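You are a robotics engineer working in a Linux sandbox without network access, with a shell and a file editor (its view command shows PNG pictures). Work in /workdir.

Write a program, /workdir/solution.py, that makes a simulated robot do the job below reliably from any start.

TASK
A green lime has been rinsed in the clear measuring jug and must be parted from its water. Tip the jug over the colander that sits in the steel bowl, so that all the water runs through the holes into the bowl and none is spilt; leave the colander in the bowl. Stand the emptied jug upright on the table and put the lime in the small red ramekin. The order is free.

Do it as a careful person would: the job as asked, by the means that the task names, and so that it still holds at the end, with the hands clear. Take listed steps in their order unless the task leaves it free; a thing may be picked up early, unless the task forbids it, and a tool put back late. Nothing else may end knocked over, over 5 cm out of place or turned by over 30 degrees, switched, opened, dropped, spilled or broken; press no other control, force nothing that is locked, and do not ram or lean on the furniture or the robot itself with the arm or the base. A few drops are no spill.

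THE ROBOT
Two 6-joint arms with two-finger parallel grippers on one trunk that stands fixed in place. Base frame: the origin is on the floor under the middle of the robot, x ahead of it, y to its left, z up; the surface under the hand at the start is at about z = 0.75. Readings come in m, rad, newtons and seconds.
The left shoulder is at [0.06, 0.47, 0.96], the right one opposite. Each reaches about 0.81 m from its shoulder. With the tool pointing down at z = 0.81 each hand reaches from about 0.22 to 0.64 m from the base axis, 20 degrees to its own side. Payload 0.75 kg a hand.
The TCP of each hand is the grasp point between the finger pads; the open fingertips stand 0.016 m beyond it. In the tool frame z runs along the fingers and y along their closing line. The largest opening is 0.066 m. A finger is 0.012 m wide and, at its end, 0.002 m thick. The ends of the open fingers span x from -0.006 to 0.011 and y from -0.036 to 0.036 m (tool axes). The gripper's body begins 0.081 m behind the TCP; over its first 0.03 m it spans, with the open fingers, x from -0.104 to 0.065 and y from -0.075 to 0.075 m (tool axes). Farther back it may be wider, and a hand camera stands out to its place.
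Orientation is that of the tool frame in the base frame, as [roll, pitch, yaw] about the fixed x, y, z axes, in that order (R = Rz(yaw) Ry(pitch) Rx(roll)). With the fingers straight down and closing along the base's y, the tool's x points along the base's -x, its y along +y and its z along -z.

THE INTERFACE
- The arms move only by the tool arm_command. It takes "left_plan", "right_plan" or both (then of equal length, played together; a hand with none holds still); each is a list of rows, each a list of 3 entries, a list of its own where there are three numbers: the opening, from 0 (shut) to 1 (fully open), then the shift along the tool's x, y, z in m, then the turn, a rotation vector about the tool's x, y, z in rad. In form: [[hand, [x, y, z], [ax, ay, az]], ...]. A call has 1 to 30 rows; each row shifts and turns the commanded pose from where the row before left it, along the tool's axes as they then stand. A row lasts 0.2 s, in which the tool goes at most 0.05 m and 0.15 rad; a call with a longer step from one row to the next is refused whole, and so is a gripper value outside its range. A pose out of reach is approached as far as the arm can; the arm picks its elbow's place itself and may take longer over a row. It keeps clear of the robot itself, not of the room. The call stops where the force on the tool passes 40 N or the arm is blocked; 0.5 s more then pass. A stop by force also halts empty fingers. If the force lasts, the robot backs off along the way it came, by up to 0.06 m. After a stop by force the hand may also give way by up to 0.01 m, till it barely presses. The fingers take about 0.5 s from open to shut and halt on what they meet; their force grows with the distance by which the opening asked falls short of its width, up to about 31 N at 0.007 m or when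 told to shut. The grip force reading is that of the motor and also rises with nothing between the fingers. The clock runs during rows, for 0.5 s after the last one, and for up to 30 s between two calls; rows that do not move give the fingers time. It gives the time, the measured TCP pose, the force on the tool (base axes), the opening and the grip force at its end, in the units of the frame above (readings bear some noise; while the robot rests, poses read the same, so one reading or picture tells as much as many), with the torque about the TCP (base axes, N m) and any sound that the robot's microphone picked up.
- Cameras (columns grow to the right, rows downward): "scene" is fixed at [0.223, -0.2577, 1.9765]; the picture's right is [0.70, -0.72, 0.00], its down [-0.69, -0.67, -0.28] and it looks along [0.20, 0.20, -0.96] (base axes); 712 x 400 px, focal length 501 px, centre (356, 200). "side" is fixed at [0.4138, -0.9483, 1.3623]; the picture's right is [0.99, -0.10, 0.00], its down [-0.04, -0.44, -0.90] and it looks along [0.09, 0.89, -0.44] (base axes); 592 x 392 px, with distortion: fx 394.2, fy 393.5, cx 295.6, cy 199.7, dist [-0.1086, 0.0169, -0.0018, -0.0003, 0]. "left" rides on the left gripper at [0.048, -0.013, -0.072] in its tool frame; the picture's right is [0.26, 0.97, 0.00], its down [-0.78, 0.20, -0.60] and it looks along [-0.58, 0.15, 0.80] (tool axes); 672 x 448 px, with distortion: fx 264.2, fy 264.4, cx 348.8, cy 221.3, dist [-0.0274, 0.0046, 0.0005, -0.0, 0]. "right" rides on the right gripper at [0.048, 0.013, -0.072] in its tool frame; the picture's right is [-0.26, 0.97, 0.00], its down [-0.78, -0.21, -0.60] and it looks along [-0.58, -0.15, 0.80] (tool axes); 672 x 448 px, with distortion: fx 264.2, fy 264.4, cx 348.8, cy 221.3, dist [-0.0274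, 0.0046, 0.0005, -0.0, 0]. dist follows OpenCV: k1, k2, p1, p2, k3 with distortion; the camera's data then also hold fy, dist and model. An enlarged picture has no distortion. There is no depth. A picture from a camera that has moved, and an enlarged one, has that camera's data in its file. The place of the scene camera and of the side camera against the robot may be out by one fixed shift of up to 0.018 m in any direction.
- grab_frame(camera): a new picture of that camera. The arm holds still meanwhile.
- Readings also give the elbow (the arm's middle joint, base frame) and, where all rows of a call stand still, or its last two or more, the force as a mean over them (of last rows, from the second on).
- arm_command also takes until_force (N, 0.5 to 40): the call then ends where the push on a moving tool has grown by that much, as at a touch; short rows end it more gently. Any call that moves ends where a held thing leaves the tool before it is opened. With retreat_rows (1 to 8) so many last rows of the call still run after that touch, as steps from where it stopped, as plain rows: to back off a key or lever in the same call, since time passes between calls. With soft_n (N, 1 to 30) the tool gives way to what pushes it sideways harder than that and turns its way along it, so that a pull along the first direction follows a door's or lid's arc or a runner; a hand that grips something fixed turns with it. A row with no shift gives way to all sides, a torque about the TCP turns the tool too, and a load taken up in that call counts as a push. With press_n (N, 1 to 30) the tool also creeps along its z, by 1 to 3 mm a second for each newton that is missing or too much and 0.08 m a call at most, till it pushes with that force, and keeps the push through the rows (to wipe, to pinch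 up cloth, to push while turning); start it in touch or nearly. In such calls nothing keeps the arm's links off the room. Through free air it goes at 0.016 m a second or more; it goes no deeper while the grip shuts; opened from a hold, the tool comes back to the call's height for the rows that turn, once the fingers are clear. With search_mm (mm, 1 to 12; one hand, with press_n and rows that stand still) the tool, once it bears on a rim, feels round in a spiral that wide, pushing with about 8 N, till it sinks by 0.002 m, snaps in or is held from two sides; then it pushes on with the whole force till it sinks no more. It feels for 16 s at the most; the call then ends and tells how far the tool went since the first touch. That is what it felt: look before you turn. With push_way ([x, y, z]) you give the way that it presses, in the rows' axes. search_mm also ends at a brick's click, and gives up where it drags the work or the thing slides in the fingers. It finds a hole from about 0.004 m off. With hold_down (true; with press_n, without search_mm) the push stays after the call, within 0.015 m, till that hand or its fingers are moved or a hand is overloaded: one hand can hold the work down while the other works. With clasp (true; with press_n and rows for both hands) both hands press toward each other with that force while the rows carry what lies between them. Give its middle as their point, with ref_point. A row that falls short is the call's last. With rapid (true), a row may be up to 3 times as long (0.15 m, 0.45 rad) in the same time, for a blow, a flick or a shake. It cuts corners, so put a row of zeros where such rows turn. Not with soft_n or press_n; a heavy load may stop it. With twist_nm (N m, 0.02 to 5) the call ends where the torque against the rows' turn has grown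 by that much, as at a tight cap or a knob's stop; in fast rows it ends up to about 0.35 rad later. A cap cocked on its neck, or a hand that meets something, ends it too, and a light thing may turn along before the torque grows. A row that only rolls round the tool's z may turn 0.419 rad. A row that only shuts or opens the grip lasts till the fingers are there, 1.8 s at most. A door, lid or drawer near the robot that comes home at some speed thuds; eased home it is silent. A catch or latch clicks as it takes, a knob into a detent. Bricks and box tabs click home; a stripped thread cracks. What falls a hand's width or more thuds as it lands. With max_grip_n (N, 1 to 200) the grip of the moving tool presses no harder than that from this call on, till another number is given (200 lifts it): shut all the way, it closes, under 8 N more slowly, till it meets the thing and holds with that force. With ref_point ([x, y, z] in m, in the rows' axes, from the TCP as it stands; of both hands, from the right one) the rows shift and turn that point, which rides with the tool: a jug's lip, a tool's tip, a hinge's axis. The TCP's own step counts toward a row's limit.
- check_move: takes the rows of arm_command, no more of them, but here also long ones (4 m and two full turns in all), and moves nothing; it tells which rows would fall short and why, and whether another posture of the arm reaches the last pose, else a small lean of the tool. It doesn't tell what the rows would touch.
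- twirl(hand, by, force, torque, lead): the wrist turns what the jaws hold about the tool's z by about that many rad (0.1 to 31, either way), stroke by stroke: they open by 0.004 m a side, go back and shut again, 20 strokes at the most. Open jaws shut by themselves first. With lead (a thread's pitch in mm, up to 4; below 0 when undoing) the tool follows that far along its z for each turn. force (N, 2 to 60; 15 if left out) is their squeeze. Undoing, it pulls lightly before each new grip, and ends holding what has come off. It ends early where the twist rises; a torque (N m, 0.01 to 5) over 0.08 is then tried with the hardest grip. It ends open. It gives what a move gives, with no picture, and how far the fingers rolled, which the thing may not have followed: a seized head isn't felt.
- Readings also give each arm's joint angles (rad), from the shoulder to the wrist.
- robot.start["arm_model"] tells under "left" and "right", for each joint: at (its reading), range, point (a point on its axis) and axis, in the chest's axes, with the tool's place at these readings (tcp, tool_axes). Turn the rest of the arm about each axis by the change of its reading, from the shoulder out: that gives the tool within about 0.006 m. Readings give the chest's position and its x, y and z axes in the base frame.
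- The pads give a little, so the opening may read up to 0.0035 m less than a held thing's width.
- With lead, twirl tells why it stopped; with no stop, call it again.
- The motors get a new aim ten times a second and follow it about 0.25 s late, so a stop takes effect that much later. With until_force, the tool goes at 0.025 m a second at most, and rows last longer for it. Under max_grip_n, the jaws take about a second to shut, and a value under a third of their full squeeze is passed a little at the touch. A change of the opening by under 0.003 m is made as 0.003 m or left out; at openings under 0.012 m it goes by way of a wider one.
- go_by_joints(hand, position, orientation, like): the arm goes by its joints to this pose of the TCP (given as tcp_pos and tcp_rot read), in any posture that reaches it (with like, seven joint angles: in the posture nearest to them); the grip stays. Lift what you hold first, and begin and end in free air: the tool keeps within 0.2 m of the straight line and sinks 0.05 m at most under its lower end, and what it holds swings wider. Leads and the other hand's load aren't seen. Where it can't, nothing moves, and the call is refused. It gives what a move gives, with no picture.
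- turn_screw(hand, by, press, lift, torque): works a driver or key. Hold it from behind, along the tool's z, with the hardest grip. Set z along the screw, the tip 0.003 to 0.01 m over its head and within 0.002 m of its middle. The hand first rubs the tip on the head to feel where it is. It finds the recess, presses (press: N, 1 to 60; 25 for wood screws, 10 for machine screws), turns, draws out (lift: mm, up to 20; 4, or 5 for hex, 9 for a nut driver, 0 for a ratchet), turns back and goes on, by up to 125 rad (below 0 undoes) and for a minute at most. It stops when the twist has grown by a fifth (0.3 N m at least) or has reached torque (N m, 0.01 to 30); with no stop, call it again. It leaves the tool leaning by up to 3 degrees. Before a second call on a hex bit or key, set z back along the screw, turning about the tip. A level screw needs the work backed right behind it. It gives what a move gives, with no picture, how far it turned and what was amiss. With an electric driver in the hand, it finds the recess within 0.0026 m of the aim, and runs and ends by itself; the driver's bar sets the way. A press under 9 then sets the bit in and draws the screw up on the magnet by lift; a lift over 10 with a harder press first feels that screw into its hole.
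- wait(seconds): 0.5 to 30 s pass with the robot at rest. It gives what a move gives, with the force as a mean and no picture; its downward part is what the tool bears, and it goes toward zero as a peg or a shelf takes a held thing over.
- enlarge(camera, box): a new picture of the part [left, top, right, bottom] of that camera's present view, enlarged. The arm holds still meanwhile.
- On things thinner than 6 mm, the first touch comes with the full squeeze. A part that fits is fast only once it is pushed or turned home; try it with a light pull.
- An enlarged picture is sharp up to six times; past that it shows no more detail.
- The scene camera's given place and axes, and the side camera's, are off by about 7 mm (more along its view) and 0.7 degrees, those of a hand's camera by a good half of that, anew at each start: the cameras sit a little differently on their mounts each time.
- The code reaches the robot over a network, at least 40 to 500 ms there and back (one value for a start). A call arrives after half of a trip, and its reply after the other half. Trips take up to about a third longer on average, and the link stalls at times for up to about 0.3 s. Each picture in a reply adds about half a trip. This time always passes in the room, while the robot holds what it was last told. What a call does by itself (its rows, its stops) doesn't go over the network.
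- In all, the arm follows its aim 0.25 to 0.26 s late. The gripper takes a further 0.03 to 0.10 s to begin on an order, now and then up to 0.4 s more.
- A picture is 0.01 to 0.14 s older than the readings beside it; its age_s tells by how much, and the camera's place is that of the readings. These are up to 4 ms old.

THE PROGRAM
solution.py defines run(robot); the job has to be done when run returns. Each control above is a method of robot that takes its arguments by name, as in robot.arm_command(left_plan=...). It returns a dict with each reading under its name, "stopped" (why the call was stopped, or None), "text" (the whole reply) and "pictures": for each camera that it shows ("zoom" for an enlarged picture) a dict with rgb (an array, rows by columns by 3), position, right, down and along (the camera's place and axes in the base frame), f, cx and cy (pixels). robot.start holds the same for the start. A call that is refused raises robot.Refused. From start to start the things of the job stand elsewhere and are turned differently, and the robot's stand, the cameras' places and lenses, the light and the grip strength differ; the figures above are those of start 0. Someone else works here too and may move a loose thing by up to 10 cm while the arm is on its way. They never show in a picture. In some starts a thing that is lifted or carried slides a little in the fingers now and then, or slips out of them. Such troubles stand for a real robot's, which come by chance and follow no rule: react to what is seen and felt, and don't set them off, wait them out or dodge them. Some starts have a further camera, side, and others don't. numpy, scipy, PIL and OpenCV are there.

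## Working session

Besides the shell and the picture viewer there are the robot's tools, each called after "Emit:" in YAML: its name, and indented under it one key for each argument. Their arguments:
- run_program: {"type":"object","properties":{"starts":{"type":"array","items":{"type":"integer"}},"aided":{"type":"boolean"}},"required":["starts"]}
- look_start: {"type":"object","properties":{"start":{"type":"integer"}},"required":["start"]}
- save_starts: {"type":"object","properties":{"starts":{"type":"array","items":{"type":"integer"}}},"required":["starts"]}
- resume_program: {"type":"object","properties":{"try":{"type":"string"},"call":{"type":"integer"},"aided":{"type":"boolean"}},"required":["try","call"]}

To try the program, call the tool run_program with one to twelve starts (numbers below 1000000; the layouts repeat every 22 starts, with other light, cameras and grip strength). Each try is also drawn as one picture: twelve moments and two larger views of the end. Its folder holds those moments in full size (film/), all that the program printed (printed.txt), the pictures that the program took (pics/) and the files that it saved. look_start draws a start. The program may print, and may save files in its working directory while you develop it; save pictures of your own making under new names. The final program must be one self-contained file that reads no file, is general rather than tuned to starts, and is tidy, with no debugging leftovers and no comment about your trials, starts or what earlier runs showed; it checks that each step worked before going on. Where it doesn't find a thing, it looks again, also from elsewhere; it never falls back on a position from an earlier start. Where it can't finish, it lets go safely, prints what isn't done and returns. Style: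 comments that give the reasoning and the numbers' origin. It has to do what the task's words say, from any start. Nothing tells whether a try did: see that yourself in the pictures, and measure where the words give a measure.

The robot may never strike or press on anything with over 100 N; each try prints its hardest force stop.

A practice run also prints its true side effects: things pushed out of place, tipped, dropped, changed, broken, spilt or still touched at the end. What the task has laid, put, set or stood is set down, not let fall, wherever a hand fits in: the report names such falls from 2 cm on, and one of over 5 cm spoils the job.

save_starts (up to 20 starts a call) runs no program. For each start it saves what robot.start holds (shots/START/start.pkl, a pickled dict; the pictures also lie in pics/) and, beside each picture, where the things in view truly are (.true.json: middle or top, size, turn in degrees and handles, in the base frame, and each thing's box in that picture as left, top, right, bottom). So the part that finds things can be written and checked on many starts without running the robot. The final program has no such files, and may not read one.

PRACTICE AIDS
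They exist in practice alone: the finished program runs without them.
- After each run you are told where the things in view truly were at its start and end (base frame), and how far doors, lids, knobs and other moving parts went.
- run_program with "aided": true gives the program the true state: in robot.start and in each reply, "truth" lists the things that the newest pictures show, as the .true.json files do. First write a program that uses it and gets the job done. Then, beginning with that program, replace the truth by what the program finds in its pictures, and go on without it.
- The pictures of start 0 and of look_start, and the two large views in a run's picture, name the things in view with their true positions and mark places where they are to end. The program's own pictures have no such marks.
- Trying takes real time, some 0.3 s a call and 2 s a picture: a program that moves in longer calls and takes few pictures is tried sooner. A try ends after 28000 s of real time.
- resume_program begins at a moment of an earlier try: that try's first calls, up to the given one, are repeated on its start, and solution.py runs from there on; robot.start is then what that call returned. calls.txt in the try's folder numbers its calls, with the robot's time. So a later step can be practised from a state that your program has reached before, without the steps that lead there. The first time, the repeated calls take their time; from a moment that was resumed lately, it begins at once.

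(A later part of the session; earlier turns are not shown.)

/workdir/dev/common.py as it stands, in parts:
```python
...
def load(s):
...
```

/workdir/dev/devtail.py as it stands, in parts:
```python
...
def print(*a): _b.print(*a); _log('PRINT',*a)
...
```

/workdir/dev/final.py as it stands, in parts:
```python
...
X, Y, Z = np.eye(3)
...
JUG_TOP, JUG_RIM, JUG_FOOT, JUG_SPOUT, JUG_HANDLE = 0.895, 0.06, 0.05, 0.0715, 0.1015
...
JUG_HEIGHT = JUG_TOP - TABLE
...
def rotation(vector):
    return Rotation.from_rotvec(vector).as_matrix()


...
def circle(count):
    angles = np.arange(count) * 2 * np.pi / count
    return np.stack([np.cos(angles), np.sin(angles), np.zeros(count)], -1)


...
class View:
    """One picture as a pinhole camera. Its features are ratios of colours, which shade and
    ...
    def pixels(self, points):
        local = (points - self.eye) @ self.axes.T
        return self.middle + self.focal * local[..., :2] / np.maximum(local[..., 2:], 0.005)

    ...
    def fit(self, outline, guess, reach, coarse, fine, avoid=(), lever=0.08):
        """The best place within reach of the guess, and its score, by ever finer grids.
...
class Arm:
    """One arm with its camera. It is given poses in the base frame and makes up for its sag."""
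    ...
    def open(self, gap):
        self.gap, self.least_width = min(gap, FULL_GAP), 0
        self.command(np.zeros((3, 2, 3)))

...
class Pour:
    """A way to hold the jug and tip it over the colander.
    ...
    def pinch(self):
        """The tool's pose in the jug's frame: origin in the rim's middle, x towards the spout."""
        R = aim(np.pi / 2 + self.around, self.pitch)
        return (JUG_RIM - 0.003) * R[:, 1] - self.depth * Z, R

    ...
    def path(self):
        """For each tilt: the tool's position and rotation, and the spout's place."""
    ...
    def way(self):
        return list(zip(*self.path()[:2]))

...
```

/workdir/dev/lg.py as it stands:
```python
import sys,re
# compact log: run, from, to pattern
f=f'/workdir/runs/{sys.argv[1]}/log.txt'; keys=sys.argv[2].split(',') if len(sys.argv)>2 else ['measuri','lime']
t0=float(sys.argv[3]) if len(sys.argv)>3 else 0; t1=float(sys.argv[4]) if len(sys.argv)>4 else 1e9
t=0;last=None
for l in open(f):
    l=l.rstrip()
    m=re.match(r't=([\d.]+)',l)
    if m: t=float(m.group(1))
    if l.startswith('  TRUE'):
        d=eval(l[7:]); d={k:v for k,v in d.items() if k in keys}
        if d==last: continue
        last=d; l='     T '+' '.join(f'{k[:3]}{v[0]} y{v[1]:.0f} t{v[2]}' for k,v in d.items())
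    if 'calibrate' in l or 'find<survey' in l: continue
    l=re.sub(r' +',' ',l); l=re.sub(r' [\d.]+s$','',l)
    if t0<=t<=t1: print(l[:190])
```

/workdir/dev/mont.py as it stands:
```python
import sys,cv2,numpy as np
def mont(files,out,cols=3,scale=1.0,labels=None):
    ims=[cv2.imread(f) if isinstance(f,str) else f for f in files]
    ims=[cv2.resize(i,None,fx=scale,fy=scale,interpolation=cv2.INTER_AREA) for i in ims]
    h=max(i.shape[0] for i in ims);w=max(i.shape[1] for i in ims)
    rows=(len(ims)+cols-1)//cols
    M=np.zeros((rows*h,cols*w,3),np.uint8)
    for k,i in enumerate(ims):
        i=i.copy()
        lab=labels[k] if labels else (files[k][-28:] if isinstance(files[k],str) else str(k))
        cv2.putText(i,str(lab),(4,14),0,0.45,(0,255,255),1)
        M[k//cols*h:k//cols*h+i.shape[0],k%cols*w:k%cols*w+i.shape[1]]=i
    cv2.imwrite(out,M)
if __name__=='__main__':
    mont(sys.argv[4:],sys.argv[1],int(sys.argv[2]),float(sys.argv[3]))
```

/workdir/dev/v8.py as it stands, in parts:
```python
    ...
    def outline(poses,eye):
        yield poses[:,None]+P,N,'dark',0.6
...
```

View /workdir/runs/011_start0/film.png

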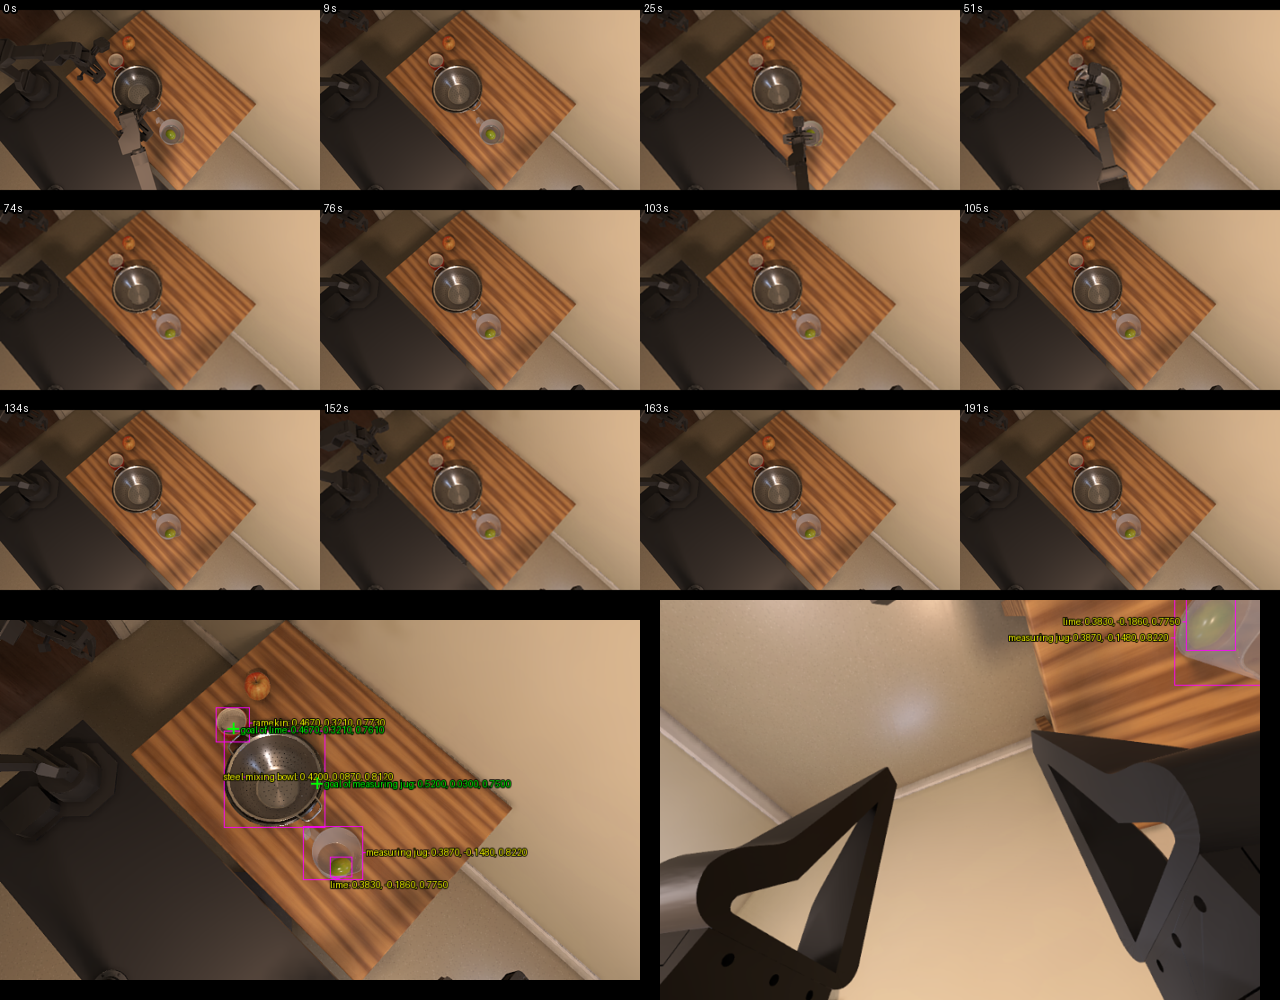

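```bash
cd /workdir; echo == 3; python dev/lg.py 011_start3 measuri,lime 15 90 | grep -v "stand_jug<drain p"|head -50; echo == 5;  python dev/lg.py 011_start5 measuri,lime 15 300 | grep -E "DEPTH|GRIP|t1[01][0-9] lim|t12[0-9] lim|PRINT|take_jug<drain jug" 
```

```text
== 3
t=15.3 r take_jug<drain p=[ 0.3165 -0.3362 0.9703] e=[ 0.2 2.3 -2. ] [0.2 0. 0. ] sag=[1. 2. 2.] D=0.313 F=13 w=0.0659
 FIT v10 take_jug<drain jug_outline [ 0.3885 -0.349 0.883 ] score 0.27 err [ 9. -7. -12.]
t=16.9 r take_jug<drain p=[ 0.34 -0.3133 0.9015] e=[ 2.1 -0.2 -0.2] [ 0.1 -0.2 -0.2] sag=[2. 2. 1.] D=0.303 F=8 w=0.0659
t=18.3 r take_jug<drain p=[ 0.3506 -0.304 0.8511] e=[ 1.4 -1.2 1.9] [ 0. -0.4 0.3] sag=[2. 2. 1.] D=0.297 F=8 w=0.0659
 T mea[0.381, -0.336, 0.823] y85 t1 lim[0.38, -0.352, 0.781] y97 t24
 GRIP right 0.0 0.0049 33.1
 T mea[0.382, -0.334, 0.853] y85 t1 lim[0.384, -0.357, 0.809] y122 t6
t=21.5 r take_jug<drain p=[ 0.3514 -0.3031 0.88 ] e=[ 0.6 -2.1 3. ] [-0. -0.1 0.6] sag=[ 3. -0. 4.] D=0.307 F=17 w=0.0049
 T mea[0.382, -0.334, 0.853] y85 t1 lim[0.377, -0.353, 0.809] y121 t17
 DEPTH 0.030 -> 0.040 gate 0.055 [40. 75. 95.]
 T mea[0.384, -0.33, 0.989] y88 t2 lim[0.384, -0.35, 0.945] y148 t5
t=23.4 r tip_jug<drain p=[ 0.3545 -0.3053 1.0163] e=[-2.5 0.1 0.7] [-0.2 -0.2 -0.3] sag=[1. 0. 4.] D=0.379 F=14 w=0.0049
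 T mea[0.383, 0.035, 1.013] y96 t44 lim[0.382, 0.04, 0.959] y-151 t59
t=27.2 r tip_jug<drain p=[0.3608 0.03 1.0496] e=[-2.8 0.3 10.8] [1.6 0.4 0.2] sag=[-1. 0. 13.] D=0.554 F=29 w=0.0049
 T mea[0.383, 0.035, 1.014] y96 t44 lim[0.382, 0.042, 0.96] y-153 t59
 DEPTH 0.040 -> 0.040 gate 0.055 [40. 75. 95.]
 T mea[0.383, 0.035, 1.014] y96 t44 lim[0.375, 0.043, 0.965] y-152 t48
 T mea[0.383, 0.035, 1.014] y96 t44 lim[0.375, 0.04, 0.963] y-156 t46
 FIT v14 tip_jug<drain bowl_outline [ 0.416 -0.072 0.875] score 0.47 err [ -4. -10. 0.]
 T mea[0.409, 0.011, 1.0] y54 t82 lim[0.382, 0.04, 0.957] y-154 t56
t=31.6 r tip_jug<drain p=[ 0.3945 -0.0124 1.0286] e=[ 2.2 -1.5 0.3] [ 0.5 -0.3 -0.5] sag=[ 0. -1. 13.] D=0.515 F=3 w=0.0047
 T mea[0.454, -0.038, 1.045] y-11 t120 lim[0.469, -0.078, 0.966] y-171 t13
t=36.4 r tip_jug<drain p=[ 0.4483 -0.071 1.0537] e=[ 0.8 -2.8 -0. ] [-0.3 -0.7 -0. ] sag=[ 1. -3. 13.] D=0.518 F=13 w=0.0047
 T mea[0.454, -0.038, 1.045] y-11 t120 lim[0.469, -0.078, 0.965] y-171 t13
 T mea[0.377, -0.079, 1.021] y95 t31 lim[0.374, -0.093, 0.964] y-167 t64
 T mea[0.379, -0.329, 0.999] y88 t3 lim[0.386, -0.362, 0.953] y-170 t26
 DEPTH 0.040 -> 0.040 gate 0.055 [40. 75. 95.]
 T mea[0.382, -0.337, 0.861] y86 t1 lim[0.388, -0.372, 0.817] y-171 t24
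 T mea[0.383, -0.337, 0.845] y85 t1 lim[0.388, -0.372, 0.801] y-172 t23
 T mea[0.383, -0.336, 0.84] y86 t2 lim[0.389, -0.37, 0.795] y-171 t24
 T mea[0.384, -0.336, 0.833] y86 t2 lim[0.39, -0.37, 0.789] y-171 t24
 T mea[0.384, -0.336, 0.828] y85 t2 lim[0.39, -0.371, 0.783] y-172 t24
 T mea[0.384, -0.337, 0.824] y85 t2 lim[0.39, -0.371, 0.78] y-172 t24
 T mea[0.385, -0.337, 0.824] y84 t2 lim[0.39, -0.372, 0.779] y-173 t23
 T mea[0.386, -0.336, 0.822] y85 t0 lim[0.39, -0.371, 0.778] y-172 t23
 GRIP right 0.025 0.0249 0.1
 GRIP right 0.066 0.0657 0.0
t=62.2 r look_into_jug<drain p=[ 0.345 -0.3514 1.0043] e=[-0.9 -2.6 -1.5] [-0.3 0.2 0.3] sag=[ 0. -3. 1.] D=0.364 F=9 w=0.0657
 FIT v16 look_into_jug<drain jug_outline [ 0.3885 -0.3655 0.886 ] score 0.29 err [ 4. -15. -9.]
 FIT v16 lime_near<look_into_jug lime_outline [ 0.391 -0.3955 0.767 ] score 0.68 err [ 1. -24. -11.]
PRINT Setback: the lime is still in the jug.
t=65.7 r park<clear p=[ 0.2915 -0.5225 1.1217] e=[-1.5 2.5 -1.7] [-0.5 0.1 -0.4] sag=[-1. -1. -0.] D=0.430 F=10 w=0.0657
 FIT v21 find<drain full_jug_outline [ 0.38 -0.368 0.895] score 0.18 err [ -5. -17. 0.]
 FIT v22 find<drain full_jug_outline [ 0.383 -0.365 0.895] score 0.23 err [ -2. -14. 0.]
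 FIT v21 find<drain full_jug_outline [ 0.152 -0.168 0.895] score 0.15 err [-233. 183. 0.]
 FIT v23 find<drain full_jug_outline [ 0.152 -0.198 0.895] score 0.10 err [-233. 153. 0.]
 FIT v21 find<drain full_jug_outline [ 0.44 -0.304 0.895] score 0.13 err [55. 47. 0.]
 FIT v24 find<drain full_jug_outline [ 0.449 -0.304 0.895] score 0.11 err [64. 47. 0.]
t=70.6 r lookouts<find p=[ 0.2469 -0.3501 1.1196] e=[3.1 0.1 0.4] [ 0.3 -0.1 -0. ] sag=[ 2. -1. -0.] D=0.424 F=6 w=0.0657
 FIT v25 find<drain full_jug_outline [ 0.396 -0.392 0.895] score 0.28 err [ 11. -41. 0.]
== 5
 FIT v10 take_jug<drain jug_outline [ 0.472 -0.2495 0.8875] score 0.21 err [ 5. 1. -7.]
 GRIP right 0.0 0.0058 20.2
 DEPTH 0.030 -> 0.036 gate 0.058 [ 40. 65. 125.]
 DEPTH 0.036 -> 0.036 gate 0.058 [ 40. 65. 125.]
 T mea[0.511, 0.085, 1.026] y-27 t116 lim[0.515, 0.03, 0.946] y-31 t69
 T mea[0.511, 0.085, 1.025] y-27 t116 lim[0.515, 0.03, 0.945] y-30 t69
 DEPTH 0.036 -> 0.035 gate 0.058 [ 40. 65. 125.]
 GRIP right 0.025 0.0253 0.3
 GRIP right 0.066 0.0656 0.1
PRINT Setback: the lime is still in the jug.
 FIT v25 take_jug<drain jug_outline [ 0.4695 -0.2505 0.889 ] score 0.26 err [ 3. -1. -6.]
 GRIP right 0.0 0.0058 20.0
 DEPTH 0.030 -> 0.034 gate 0.059 [ 40. 65. 125.]
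 DEPTH 0.034 -> 0.034 gate 0.059 [ 40. 65. 125.]
 T mea[0.516, 0.087, 1.023] y-24 t115 lim[0.516, 0.033, 0.939] y-31 t144
 T mea[0.516, 0.087, 1.021] y-24 t115 lim[0.516, 0.032, 0.938] y-32 t144
 DEPTH 0.034 -> 0.033 gate 0.060 [ 40. 65. 125.]
 GRIP right 0.025 0.0247 0.1
 GRIP right 0.066 0.0658 0.0
PRINT Setback: the lime is still in the jug.
 FIT v40 take_jug<drain jug_outline [ 0.471 -0.2505 0.8875] score 0.25 err [ 5. 1. -7.]
 GRIP right 0.0 0.0055 19.9
 DEPTH 0.030 -> 0.036 gate 0.058 [ 40. 65. 125.]
 DEPTH 0.036 -> 0.036 gate 0.058 [ 40. 65. 125.]
 T mea[0.512, 0.087, 1.024] y-25 t116 lim[0.484, 0.068, 0.808] y-124 t28
 T mea[0.512, 0.086, 1.023] y-25 t116 lim[0.484, 0.069, 0.808] y-124 t28
 DEPTH 0.036 -> 0.036 gate 0.058 [ 40. 65. 125.]
 GRIP right 0.025 0.0252 0.1
 GRIP right 0.066 0.0653 0.0
 GRIP left 0.0 0.0458 11.9
 GRIP left 0.0538 0.048 0.0
 GRIP left 0.045 0.0473 8.4
```

```bash
cd /workdir; echo == 8; python dev/lg.py 011_start8 measuri,lime 15 60 |head -60; for s in 5 9; do echo == $s; python dev/lg.py 011_start$s lime,ramekin 0 1000 | tail -32; done
```

```text
== 8
t=15.5 r look_down<drain p=[ 0.3789 -0.0147 0.9841] e=[-3.2 -1. 3.8] [ 1.3 -0.1 0.4] sag=[-1. -0. 4.] D=0.531 F=21 w=0.0661
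 FIT v8 drain<attempt bowl_outline [0.477 0.008 0.877] score 0.44 err [ 7. -5. 2.]
t=18.8 r look_into_jug<drain p=[ 0.3972 -0.2858 1.0158] e=[-1.6 0.8 -1.2] [-0.8 0.2 -0.4] sag=[-2. 0. 3.] D=0.432 F=17 w=0.0661
 FIT v9 look_into_jug<drain jug_outline [ 0.436 -0.273 0.8875] score 0.39 err [ 6. -6. -7.]
 FIT v9 lime_near<look_into_jug lime_outline [ 0.4335 -0.2805 0.7685] score 0.55 err [ 4. -14. -9.]
t=20.9 r take_jug<drain p=[ 0.3742 -0.25 0.9652] e=[ 3. 1.5 -1.4] [ 0. -0.7 0.1] sag=[-0. 2. 2.] D=0.389 F=8 w=0.0661
 FIT v10 take_jug<drain jug_outline [ 0.439 -0.2685 0.8875] score 0.27 err [ 9. -2. -7.]
t=22.8 r take_jug<drain p=[ 0.3901 -0.2318 0.9061] e=[ 1.8 -2. -0.3] [ 0.2 -0.3 0.2] sag=[1. 0. 1.] D=0.382 F=5 w=0.0661
t=24.3 r take_jug<drain p=[ 0.3987 -0.2263 0.8553] e=[3. 0.9 2.2] [0.2 0.2 0. ] sag=[1. 0. 1.] D=0.380 F=8 w=0.0661
 T mea[0.432, -0.257, 0.824] y88 t2 lim[0.432, -0.265, 0.781] y83 t17
 GRIP right 0.0 0.0047 32.9
 T mea[0.432, -0.255, 0.849] y89 t2 lim[0.438, -0.264, 0.806] y86 t19
t=27.7 r take_jug<drain p=[ 0.3981 -0.2256 0.8793] e=[3.6 0.2 8.2] [ 0.3 -0.3 -0.2] sag=[4. 0. 8.] D=0.388 F=14 w=0.0047
 T mea[0.432, -0.255, 0.849] y89 t2 lim[0.431, -0.268, 0.806] y84 t8
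 DEPTH 0.030 -> 0.035 gate 0.059 [ 40. 75. 125.]
 T mea[0.41, -0.219, 0.822] y86 t0 lim[0.41, -0.229, 0.779] y69 t25
 STOPPED stopped in row 5 (right hand): the held thing left the tool; the commanded pose is now the measured one
PRINT Setback: the right hand lost what it held.
 T mea[0.41, -0.219, 0.822] y86 t0 lim[0.414, -0.227, 0.781] y38 t36
t=33.2 r park<clear p=[ 0.294 -0.5182 1.1246] e=[-4. -1.8 -4.6] [-1. 2. -0.3] sag=[ 1. -1. 4.] D=0.430 F=13 w=0.0661
 T mea[0.41, -0.219, 0.822] y86 t0 lim[0.396, -0.238, 0.78] y35 t19
 T mea[0.41, -0.219, 0.822] y86 t0 lim[0.395, -0.233, 0.78] y28 t10
 T mea[0.41, -0.219, 0.822] y86 t0 lim[0.4, -0.226, 0.779] y22 t12
 T mea[0.41, -0.219, 0.822] y86 t0 lim[0.414, -0.239, 0.78] y30 t41
 T mea[0.41, -0.219, 0.822] y86 t0 lim[0.405, -0.239, 0.779] y28 t25
 FIT v16 find<drain full_jug_outline [ 0.42 -0.208 0.895] score 0.38 err [11. 26. 0.]
 T mea[0.41, -0.219, 0.822] y86 t0 lim[0.408, -0.239, 0.777] y29 t31
 FIT v17 find<drain full_jug_outline [ 0.423 -0.205 0.895] score 0.37 err [14. 29. 0.]
 FIT v17 drain<attempt jug_outline [ 0.423 -0.205 0.895 -1.65 ] score 0.25 err [14. 29. 0.]
 T mea[0.41, -0.219, 0.822] y86 t0 lim[0.408, -0.239, 0.777] y29 t30
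t=40.7 r look_down<drain p=[ 0.3784 -0.0159 0.9851] e=[-2.7 0.2 2.8] [ 1.4 -0.4 0.4] sag=[-1. -1. 7.] D=0.531 F=21 w=0.0661
 FIT v18 drain<attempt bowl_outline [0.477 0.008 0.877] score 0.45 err [ 7. -5. 2.]
t=43.5 r look_into_jug<drain p=[ 0.3692 -0.2449 1.0223] e=[ 0.8 -1.8 -7.7] [-0.4 0.1 -0.4] sag=[-0. -3. 0.] D=0.429 F=16 w=0.0661
 FIT v19 look_into_jug<drain jug_outline [ 0.418 -0.242 0.889] score 0.40 err [ 9. -8. -6.]
 FIT v19 lime_near<look_into_jug lime_outline [ 0.4155 -0.252 0.77 ] score 0.59 err [ 8. -13. -7.]
t=45.7 r take_jug<drain p=[ 0.3625 -0.2176 0.9644] e=[-0.8 5.5 0.9] [ 0.1 -0.3 0.3] sag=[-1. 2. 1.] D=0.398 F=6 w=0.0661
 FIT v20 take_jug<drain jug_outline [ 0.418 -0.2375 0.892 ] score 0.30 err [ 9. -4. -3.]
t=47.5 r take_jug<drain p=[ 0.3718 -0.1994 0.9109] e=[ 2.6 0.8 -0.6] [-0.1 -0.2 -0.1] sag=[1. 3. 1.] D=0.391 F=8 w=0.0661
t=49.0 r take_jug<drain p=[ 0.3845 -0.1892 0.8611] e=[ 0.4 -1.9 0.9] [ 0.2 0.2 -0.3] sag=[1. 3. 1.] D=0.389 F=7 w=0.0661
 T mea[0.415, -0.223, 0.823] y88 t0 lim[0.413, -0.244, 0.777] y29 t30
 GRIP right 0.0 0.0032 33.0
 T mea[0.415, -0.219, 0.845] y89 t4 lim[0.413, -0.238, 0.799] y30 t33
t=52.5 r take_jug<drain p=[ 0.3846 -0.1898 0.8847] e=[ 0.3 -1.3 7.3] [ 0.4 -0.4 0.2] sag=[1. 2. 6.] D=0.397 F=15 w=0.0029
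 T mea[0.415, -0.219, 0.845] y89 t4 lim[0.413, -0.238, 0.798] y30 t33
 DEPTH 0.030 -> 0.032 gate 0.061 [ 40. 75. 125.]
 T mea[0.415, -0.213, 0.98] y91 t6 lim[0.414, -0.234, 0.933] y32 t35
t=54.8 r tip_jug<drain p=[ 0.3864 -0.1868 1.0239] e=[-1.5 -4.3 1.1] [0.2 0. 0. ] sag=[ 0. -2. 7.] D=0.457 F=13 w=0.0025
 T mea[0.434, 0.081, 1.005] y75 t49 lim[0.427, 0.089, 0.95] y40 t60
t=58.4 r tip_jug<drain p=[0.4129 0.075 1.0555] e=[-0.6 3.2 10.6] [ 1.7 -0.1 -0.2] sag=[-0. 1. 16.] D=0.570 F=10 w=0.0025
 T mea[0.434, 0.081, 1.005] y75 t49 lim[0.426, 0.088, 0.949] y40 t57
 DEPTH 0.032 -> 0.029 gate 0.063 [ 40. 75. 125.]
 T mea[0.434, 0.081, 1.005] y75 t49 lim[0.426, 0.089, 0.95] y39 t43
 T mea[0.434, 0.082, 1.005] y75 t49 lim[0.426, 0.088, 0.95] y38 t36
 FIT v24 tip_jug<drain bowl_outline [0.4835 0.048 0.875 ] score 0.41 err [14. 35. 0.]
 T mea[0.495, 0.112, 0.995] y20 t87 lim[0.486, 0.148, 0.954] y36 t71
== 5
 T lim[0.471, 0.091, 0.963] y-120 t30 ram[0.473, 0.385, 0.773] y25 t0
t=273.2 l take_lime<serve p=[0.47 0.0804 0.9589] e=[-1.1 5.2 1.1] [0. 0.7 0.7] sag=[1. 3. 8.] D=0.596 F=34 w=0.0458
 PLAN body 0.113 fingers 0.027 D 0.415 lean 0 roll -0 pref 0.000
 T lim[0.457, 0.472, 0.962] y139 t39 ram[0.473, 0.385, 0.773] y25 t0
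t=280.4 l place_lime<serve p=[0.4528 0.4736 0.9593] e=[ 2. -0. 0.7] [ 1.5 -0.8 -0.2] sag=[2. 3. 9.] D=0.442 F=17 w=0.0458
 T lim[0.457, 0.473, 0.962] y139 t39 ram[0.473, 0.385, 0.773] y25 t0
 FIT v54 place_lime<serve ramekin_outline [0.4825 0.3885 0.796 ] score 0.47 err [10. 4. 0.]
 FIT v54 place_lime<serve ramekin_outline [0.4815 0.3895 0.798 ] score 0.45 err [9. 5. 2.]
 FIT v54 place_lime<serve lime_outline [-0.003 0. 0.0005 0.375 ] score 0.46
 PLAN body 0.116 fingers 0.030 D 0.427 lean 0 roll -0 pref 0.000
 T lim[0.482, 0.392, 0.906] y141 t37 ram[0.473, 0.385, 0.773] y25 t0
t=283.1 l place_lime<serve p=[0.4788 0.3913 0.9024] e=[-0.2 -1.2 -1.9] [-0.2 0.2 0.2] sag=[2. 2. 7.] D=0.449 F=16 w=0.0458
 T lim[0.483, 0.392, 0.906] y141 t37 ram[0.473, 0.385, 0.773] y25 t0
 FIT v55 place_lime<serve ramekin_outline [0.4775 0.3835 0.796 ] score 0.54 err [ 5. -2. 0.]
 T lim[0.476, 0.384, 0.844] y141 t37 ram[0.473, 0.385, 0.773] y25 t0
t=285.6 l place_lime<serve p=[0.4724 0.3833 0.8409] e=[ 2.2 0.8 -2.4] [-0.1 -0.3 -0.2] sag=[4. 3. 6.] D=0.430 F=7 w=0.0458
 FIT v56 place_lime<serve ramekin_outline [0.4745 0.3845 0.793 ] score 0.49 err [ 2. -1. -3.]
 T lim[0.474, 0.384, 0.814] y141 t37 ram[0.473, 0.385, 0.773] y25 t0
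t=287.7 l place_lime<serve p=[0.4705 0.3829 0.8114] e=[ 1.1 2.2 -0.9] [ 0. -0.1 -0.2] sag=[5. 4. 5.] D=0.423 F=7 w=0.0458
 T lim[0.475, 0.385, 0.788] y141 t37 ram[0.473, 0.385, 0.773] y25 t0
t=289.2 l place_lime<serve p=[0.4716 0.3844 0.7853] e=[-0. 0.7 0.2] [ 0.2 -0. 0.3] sag=[5. 4. 5.] D=0.421 F=6 w=0.0458
 T lim[0.475, 0.385, 0.784] y140 t33 ram[0.472, 0.386, 0.773] y24 t0
 GRIP left 0.0538 0.048 0.0
 T lim[0.475, 0.385, 0.783] y140 t33 ram[0.472, 0.386, 0.773] y24 t0
 GRIP left 0.045 0.0473 8.4
 T lim[0.479, 0.387, 0.956] y140 t34 ram[0.471, 0.386, 0.773] y24 t0
t=299.8 l place_lime<serve p=[0.4751 0.3872 0.9577] e=[-3.5 -2.1 2.3] [0.2 0.2 0.3] sag=[2. 3. 7.] D=0.465 F=9 w=0.0475
 T lim[0.474, 0.377, 0.781] y147 t0 ram[0.471, 0.386, 0.773] y24 t0
 HEARD thud
t=302.3 l park<serve p=[0.2924 0.5217 1.1223] e=[-2.4 -1.7 -2.3] [0.1 1.3 0.1] sag=[-0. 1. 5.] D=0.430 F=14 w=0.066
 FIT v60 lime_near<lime_in lime_outline [0.46 0.3675 0.78 ] score 0.67 err [-14. -10. -1.]
PRINT Done.
== 9
 T lim[0.422, 0.149, 0.956] y-122 t111 ram[0.437, 0.379, 0.773] y24 t0
t=95.4 l take_lime<serve p=[0.419 0.1455 0.9573] e=[-3.2 1.3 2.7] [ 0.2 0.4 -0.5] sag=[-1. -0. 7.] D=0.521 F=10 w=0.0416
 PLAN body 0.023 fingers 0.027 D 0.378 lean 0 roll -120 pref 0.000
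 T lim[0.367, 0.282, 0.97] y56 t110 ram[0.437, 0.379, 0.773] y24 t0
 T lim[0.344, 0.322, 0.966] y116 t112 ram[0.437, 0.379, 0.773] y24 t0
t=105.7 l place_lime<serve p=[0.3414 0.3273 0.9662] e=[ 3.2 0.9 -6.2] [ 0.7 -0.2 0.1] sag=[2. 1. 2.] D=0.375 F=16 w=0.0411
 FIT v24 place_lime<serve ramekin_outline [0.4355 0.3735 0.796 ] score 0.84 err [-2. -6. 0.]
 FIT v24 place_lime<serve ramekin_outline [0.4365 0.3755 0.793 ] score 0.88 err [-1. -4. -3.]
 FIT v24 place_lime<serve lime_outline [ 0.006 0. -0.0025 0.1875] score 0.46
 PLAN body 0.025 fingers 0.019 D 0.386 lean 0 roll -119 pref 0.000
 T lim[0.436, 0.374, 0.891] y115 t112 ram[0.437, 0.379, 0.773] y24 t0
t=108.3 l place_lime<serve p=[0.4337 0.3794 0.8903] e=[1.2 1.9 2.2] [ 0.4 -0.4 -0.2] sag=[3. 2. 4.] D=0.407 F=15 w=0.0411
 T lim[0.437, 0.374, 0.891] y115 t112 ram[0.437, 0.379, 0.773] y24 t0
 FIT v25 place_lime<serve ramekin_outline [0.4365 0.3765 0.795 ] score 0.57 err [-1. -3. -1.]
 T lim[0.436, 0.376, 0.835] y115 t112 ram[0.437, 0.379, 0.773] y24 t0
t=110.1 l place_lime<serve p=[0.4329 0.3816 0.8349] e=[ 2. 0.7 -0.4] [ 0.1 -0.1 0.1] sag=[4. 3. 3.] D=0.392 F=6 w=0.0411
 FIT v26 place_lime<serve ramekin_outline [0.4365 0.3775 0.793 ] score 0.49 err [-1. -2. -3.]
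 T lim[0.437, 0.377, 0.808] y115 t112 ram[0.437, 0.379, 0.773] y24 t0
t=111.7 l place_lime<serve p=[0.4347 0.3828 0.8084] e=[ 0.2 0.5 -0.9] [ 0.1 -0.1 0.1] sag=[4. 3. 3.] D=0.388 F=7 w=0.0411
 T lim[0.437, 0.377, 0.783] y115 t112 ram[0.437, 0.379, 0.773] y24 t0
t=113.0 l place_lime<serve p=[0.4348 0.3836 0.7833] e=[ 0.1 -0.3 -0.8] [-0. 0.2 -0. ] sag=[4. 3. 3.] D=0.385 F=7 w=0.0411
 T lim[0.437, 0.378, 0.78] y117 t111 ram[0.435, 0.38, 0.773] y25 t0
 GRIP left 0.0496 0.0452 0.1
 T lim[0.437, 0.379, 0.78] y117 t111 ram[0.435, 0.38, 0.773] y25 t0
 GRIP left 0.0422 0.0434 3.8
 T lim[0.439, 0.381, 0.954] y118 t111 ram[0.434, 0.38, 0.773] y25 t0
t=123.7 l place_lime<serve p=[0.4361 0.3854 0.9571] e=[-1.2 -2.1 2.9] [-0.2 0.4 -0. ] sag=[3. 1. 5.] D=0.434 F=10 w=0.0434
 T lim[0.438, 0.381, 0.78] y117 t111 ram[0.434, 0.38, 0.773] y25 t0
 HEARD thud
t=128.9 l park<serve p=[0.295 0.521 1.1273] e=[-5. -1. -7.3] [ 0.2 1.8 -0.3] sag=[-1. 0. -1.] D=0.430 F=10 w=0.066
 FIT v30 lime_near<lime_in lime_outline [0.425 0.393 0.78 ] score 0.65 err [-13. 12. 0.]
PRINT Done.
```

```bash
cd /workdir; sed -n 28,36p runs/011_start0/calls.txt | cut -c1-300; grep -h "GRIP left" runs/011_start*/log.txt | tr '\n' ';'; echo; for s in 0 1 2 3 4 5 6 7 8 9 10 11; do echo "$s $(grep DEPTH runs/011_start$s/log.txt | sed -n 2p) | $(grep 'take_jug<drain jug' runs/011_start$s/log.txt | head -1 | sed 's/.*score//') | $(grep 'GRIP right 0.0 ' runs/011_start$s/log.txt|head -1)"; done
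```

```text
28 51.0 s arm_command
29 56.1 s arm_command
30 56.3 s grab_frame
31 58.5 s arm_command
32 59.5 s arm_command
33 60.6 s arm_command
34 61.6 s arm_command
35 62.7 s arm_command
36 63.8 s arm_command
  GRIP left 0.0 0.0428 13.8;  GRIP left 0.0508 0.0507 0.2;  GRIP left 0.0 0.0434 14.0;  GRIP left 0.0514 0.0515 0.4;  GRIP left 0.0 0.0432 13.7;  GRIP left 0.051 0.0508 0.1;  GRIP left 0.066 0.066 0.0;  GRIP left 0.0 0.0445 13.9;  GRIP left 0.0525 0.0524 0.4;  GRIP left 0.0 0.0446 13.5;  GRIP left 0.0526 0.0526 0.1;  GRIP left 0.0 0.0458 11.9;  GRIP left 0.0538 0.048 0.0;  GRIP left 0.045 0.0473 8.4;  GRIP left 0.0 0.0442 12.9;  GRIP left 0.0522 0.0517 0.0;  GRIP left 0.0 0.0432 13.6;  GRIP left 0.0512 0.0467 0.1;  GRIP left 0.0437 0.0451 5.5;  GRIP left 0.0 0.0452 13.1;  GRIP left 0.0532 0.0529 0.1;  GRIP left 0.0 0.0416 13.4;  GRIP left 0.0496 0.0452 0.1;  GRIP left 0.0422 0.0434 3.8;
0   DEPTH 0.036 -> 0.033 gate 0.060 [ 40.  65. 125.] |  0.22 err [  2.  -8. -10.] 0.1s |   GRIP right 0.0 0.0069 31.0
1   DEPTH 0.026 -> 0.026 gate 0.065 [ 40.  65. 125.] |  0.29 err [8. 3. 0.] 0.1s |   GRIP right 0.0 0.004 30.3
2   DEPTH 0.034 -> 0.032 gate 0.061 [ 40.  75. 125.] |  0.32 err [-1.  2. -4.] 0.1s |   GRIP right 0.0 0.0042 27.4
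3   DEPTH 0.040 -> 0.040 gate 0.055 [40. 75. 95.] |  0.27 err [  9.  -7. -12.] 0.1s |   GRIP right 0.0 0.0049 33.1
4   DEPTH 0.027 -> 0.027 gate 0.064 [ 40.  65. 125.] |  0.31 err [ 7.  0. -1.] 0.1s |   GRIP right 0.0 0.0047 32.9
5   DEPTH 0.036 -> 0.036 gate 0.058 [ 40.  65. 125.] |  0.21 err [ 5.  1. -7.] 0.1s |   GRIP right 0.0 0.0058 20.2
6   DEPTH 0.027 -> 0.026 gate 0.060 [ 48.  65. 125.] |  0.21 err [ 2.  1. -4.] 0.1s |   GRIP right 0.0 0.0062 33.5
7   DEPTH 0.023 -> 0.023 gate 0.058 [ 56.  65. 125.] |  0.22 err [-1. -4. -7.] 0.1s |   GRIP right 0.0 0.0032 26.2
8   DEPTH 0.030 -> 0.032 gate 0.061 [ 40.  75. 125.] |  0.27 err [ 9. -2. -7.] 0.1s |   GRIP right 0.0 0.0047 32.9
9   DEPTH 0.027 -> 0.024 gate 0.062 [ 48.  65. 125.] |  0.25 err [10. -3. -7.] 0.1s |   GRIP right 0.0 0.0065 21.9
10   DEPTH 0.030 -> 0.030 gate 0.062 [ 40.  75. 125.] |  0.32 err [ 1. 10.  2.] 0.1s |   GRIP right 0.0 0.0025 33.2
11   DEPTH 0.015 -> 0.015 gate 0.060 [ 56.  50. 110.] |  0.17 err [-8. -2. -6.] 0.1s |   GRIP right 0.0 0.0064 25.0
```

```bash
cd /workdir; cat > dev/t12.py <<'E'
import sys; sys.path.insert(0,'dev')
from common import load
import final as F, numpy as np
from final import *
np.set_printoptions(precision=3,suppress=True,linewidth=200)
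class Rb: Refused=Exception
cases=[(0,(40,65,125),0.033,[0.4393,0.0735,1.0588],[0.438,0.078,0.946],[0.429,0.134,1.027],[0.421,0.076,0.869],-15,116),
(3,(40,75,95),0.04,[0.4483,-0.071,1.0537],[0.469,-0.078,0.965],[0.454,-0.038,1.045],[0.42,-0.062,0.875],-11,120)]
for s,ang,depth,p,lime,jug,bowl,y,t in cases:
    r=Rb(); r.start=load(s)[0]; arm=Arm(r,'right')
    pour=Pour(arm,np.array([0.38,-0.2,0.895]),-np.pi/2,np.array(bowl),*np.radians(ang)); pour.depth=depth
    P,R=pour.way()[-1]; print('planned',P,'real',p)
    print(' lime in tool',(np.array(lime)-p)@R)
    pp,Rp=pour.pinch(); J=R@Rp.T; O=np.array(p)-J@pp
    print(' lime in planned jug frame',(np.array(lime)-O)@J,' planned jug centre',O+J@np.array([-0.015,0,-0.073]),'true',jug)
    print(' gravity in tool',-Z@R,'in jug',-Z@J)
    print(' lowest rim pt in tool',(JUG_RIM*rotation(pour.SKEW*Z)@X-pp)@Rp,' spout',(JUG_SPOUT*X-pp)@Rp)
E
python dev/t12.py; ls runs/011_start0/film; grep -n "gripper\|body" dev/core.py | head -20
```

```text
planned [0.44  0.071 1.055] real [0.4393, 0.0735, 1.0588]
 lime in tool [ 0.001 -0.097 -0.058]
 lime in planned jug frame [0.047 0.006 0.019]  planned jug centre [0.439 0.133 1.043] true [0.429, 0.134, 1.027]
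 gravity in tool [-0.008 -0.837 -0.548] in jug [0.785 0.366 0.5  ]
 lowest rim pt in tool [ 0.    -0.115 -0.036]  spout [ 0.028 -0.112 -0.049]
planned [ 0.435 -0.055  1.054] real [0.4483, -0.071, 1.0537]
 lime in tool [-0.009 -0.067 -0.061]
 lime in planned jug frame [0.013 0.001 0.021]  planned jug centre [ 0.43  -0.021  1.034] true [0.454, -0.038, 1.045]
 gravity in tool [ 0.087 -0.837 -0.541] in jug [0.785 0.366 0.5  ]
 lowest rim pt in tool [ 0.005 -0.115 -0.043]  spout [ 0.034 -0.112 -0.051]
00_0s.png
01_9s.png
02_25s.png
03_51s.png
04_74s.png
05_76s.png
06_103s.png
07_105s.png
08_134s.png
09_152s.png
10_163s.png
11_191s.png
113:def hand_body(side):
131:    pts=np.vstack([JUG_POINTS,gp+hand_body(arm.side)@gR.T])-LIP
184:    body=hand_body(arm.side)@R.transpose(0,2,1); tips=fingers(gap)@R.transpose(0,2,1)
188:        B=at+body
195:    print('hand plan cost %.4f body %.3f fingers %.3f span %.3f D %.3f lean %.0f roll %.0f'%(cost[k],cb[k],cf[k],span[k],D[k],np.degrees(lean[k]),np.degrees(q[k,5])))
```

```bash
cd /workdir; cat > dev/fits.py <<'E'
import sys,glob,pickle,cv2,numpy as np
sys.path.insert(0,'/workdir/dev')
import final as F
def fits(pattern,who=None,outline=None):
    out=[]
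    for f in sorted(glob.glob(f'/workdir/runs/{pattern}/fits.pkl')):
        with open(f,'rb') as h:
            while True:
                try: d=pickle.load(h)
                except EOFError: break
                if (who is None or d['who'].startswith(who)) and (outline is None or d['outline']==outline):
                    d['run']=f.split('/')[-2]; out.append(d)
    return out
def view(d):
    im=cv2.imdecode(d['png'],1)
    v=F.View(dict(rgb=im[:,:,::-1],f=d['focal'],cx=d['middle'][0],cy=d['middle'][1],position=d['eye'],right=d['axes'][0],down=d['axes'][1],along=d['axes'][2]))
    v.visible=(cv2.imdecode(d['visible'],0)/255).astype(np.float32); v.im=im
    return v
def draw(v,outline,place,col=(255,0,255),im=None):
    im=v.im.copy() if im is None else im
    P=np.hstack([p[0] for p in outline(np.array(place)[None],v.eye)])[0]
    for u in v.pixels(P): cv2.circle(im,(int(u[0]*16),int(u[1]*16)),24,col,-1,cv2.LINE_AA,4)
    return im
E
cat > dev/t13.py <<'E'
from fits import *
from final import *
from mont import mont
import re
np.set_printoptions(precision=1,suppress=True,linewidth=200)
def rim(kind):
    def o(places,eye):
        middle,out=places[:,None,:3],circle(48)
        near=((out-0.069*Z)*(eye-middle-JUG_RIM*out)).sum(-1,keepdims=True)>0
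        if 'g' in kind: yield middle+JUG_RIM*out,np.where(near,-out,out),"grey",0.2
        if 'a' in kind: yield middle+JUG_RIM*out,out,"any",0.15
        if 'd' in kind: yield middle+JUG_RIM*out,out*near,"dark",0.15
        if 'f' in kind: yield middle+JUG_FOOT*out[::2]-JUG_HEIGHT*Z,out[::2]*near[:,::2],"grey",0.2
    return o
D=fits('011*','take_jug','jug_outline'); ims=[]; res={}
seen={}
for d in D:
    L=open(f"/workdir/runs/{d['run']}/log.txt").read()
    m=re.search(r'DEPTH ([\d.]+) -> ([\d.]+)',L[L.index(f"FIT v{d['no']} take_jug"):]); plan,meas=map(float,m.groups())
    v=view(d); line=f"{d['run']} plan {plan} meas {meas} "
    for k in('gf','g','ga','gd','gdf'):
        p,s=v.fit(rim(k),d['guess'],[0.021,0.021,0.015],0.003,0.0015)
        e=1000*(meas-plan-(p[2]-d['place'][2])); res.setdefault(k,[]).append(e)
        line+=f"| {k} {1000*(p-d['place'])} e{e:.0f} s{s:.2f} "
        if k=='gd': ims.append(draw(v,rim('g'),p)[:300,100:500])
    print(line)
for k,e in res.items(): print(k,np.mean(e).round(1),np.std(e).round(1))
mont(ims,'/tmp/m.png',4,1.1,[d['run'] for d in D])
E
cd dev; python t13.py
```

```text
011_start0 plan 0.03 meas 0.036 | gf [0. 0. 0.] e6 s0.22 | g [0. 0. 0.] e6 s0.31 | ga [ 4.5  0.  -3. ] e9 s0.37 | gd [ 7.5 -3.  -4.5] e10 s0.25 | gdf [ 7.5 -3.  -4.5] e10 s0.21 
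011_start1 plan 0.03 meas 0.026 | gf [0. 0. 0.] e-4 s0.29 | g [0. 0. 0.] e-4 s0.39 | ga [-1.5  0.   1.5] e-5 s0.43 | gd [0. 0. 0.] e-4 s0.27 | gdf [0. 0. 0.] e-4 s0.24 
011_start10 plan 0.03 meas 0.03 | gf [0. 0. 0.] e0 s0.32 | g [0. 0. 0.] e0 s0.43 | ga [0. 0. 0.] e0 s0.48 | gd [0. 0. 0.] e0 s0.26 | gdf [0. 0. 0.] e0 s0.22 
011_start11 plan 0.015 meas 0.015 | gf [0. 0. 0.] e0 s0.17 | g [0. 0. 0.] e0 s0.26 | ga [-3.  0.  0.] e0 s0.32 | gd [15.   7.5 -6. ] e6 s0.23 | gdf [15.   7.5 -6. ] e6 s0.18 
011_start2 plan 0.03 meas 0.034 | gf [0. 0. 0.] e4 s0.32 | g [ 1.5  1.5 -1.5] e6 s0.43 | ga [1.5 0.  0. ] e4 s0.49 | gd [1.5 0.  0. ] e4 s0.27 | gdf [1.5 0.  0. ] e4 s0.23 
011_start3 plan 0.03 meas 0.04 | gf [0. 0. 0.] e10 s0.27 | g [ 1.5 -1.5  0. ] e10 s0.36 | ga [-1.5  0.   1.5] e8 s0.42 | gd [ 0.  -1.5  1.5] e8 s0.24 | gdf [ 0.  -1.5  1.5] e8 s0.21 
011_start4 plan 0.03 meas 0.027 | gf [0. 0. 0.] e-3 s0.30 | g [0. 0. 0.] e-3 s0.42 | ga [0. 0. 0.] e-3 s0.43 | gd [0. 0. 0.] e-3 s0.29 | gdf [0. 0. 0.] e-3 s0.25 
011_start5 plan 0.03 meas 0.036 | gf [0. 0. 0.] e6 s0.22 | g [-3.   0.   1.5] e5 s0.32 | ga [-3.   0.   1.5] e5 s0.40 | gd [ 3.  -3.  -1.5] e8 s0.22 | gdf [ 3.  -3.  -1.5] e8 s0.18 
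011_start5 plan 0.03 meas 0.034 | gf [0. 0. 0.] e4 s0.26 | g [0. 0. 0.] e4 s0.37 | ga [0.  1.5 0. ] e4 s0.43 | gd [ 3.   0.  -1.5] e6 s0.25 | gdf [ 3.   0.  -1.5] e6 s0.21 
011_start5 plan 0.03 meas 0.036 | gf [0. 0. 0.] e6 s0.25 | g [0. 0. 0.] e6 s0.36 | ga [-1.5  0.   1.5] e4 s0.44 | gd [ 1.5 -1.5  0. ] e6 s0.24 | gdf [ 4.5 -3.  -4.5] e10 s0.19 
011_start6 plan 0.026 meas 0.027 | gf [0. 0. 0.] e1 s0.21 | g [0. 0. 0.] e1 s0.31 | ga [0. 0. 0.] e1 s0.39 | gd [ 3.  -4.5  3. ] e-2 s0.20 | gdf [ 3.  -4.5  3. ] e-2 s0.16 
011_start7 plan 0.019 meas 0.023 | gf [0. 0. 0.] e4 s0.22 | g [0. 0. 0.] e4 s0.33 | ga [0.  0.  1.5] e3 s0.39 | gd [ 7.5 -3.  -6. ] e10 s0.24 | gdf [ 7.5 -3.  -6. ] e10 s0.20 
011_start8 plan 0.03 meas 0.035 | gf [0. 0. 0.] e5 s0.27 | g [0. 0. 0.] e5 s0.34 | ga [ 0.   1.5 -1.5] e6 s0.43 | gd [0. 0. 0.] e5 s0.23 | gdf [0. 0. 0.] e5 s0.21 
011_start8 plan 0.03 meas 0.032 | gf [0. 0. 0.] e2 s0.30 | g [0. 0. 0.] e2 s0.39 | ga [ 0.   0.  -1.5] e3 s0.43 | gd [ 0.   0.  -1.5] e4 s0.26 | gdf [ 0.   0.  -1.5] e4 s0.24 
011_start9 plan 0.026 meas 0.027 | gf [0. 0. 0.] e1 s0.25 | g [ 3.  -1.5 -0. ] e1 s0.33 | ga [0. 0. 0.] e1 s0.37 | gd [ 3.  -1.5 -0. ] e1 s0.25 | gdf [-1.5  0.   1.5] e-0 s0.22 
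gf 2.8 3.6
g 2.8 3.6
ga 2.7 3.8
gd 3.9 4.4
gdf 4.1 4.8
```

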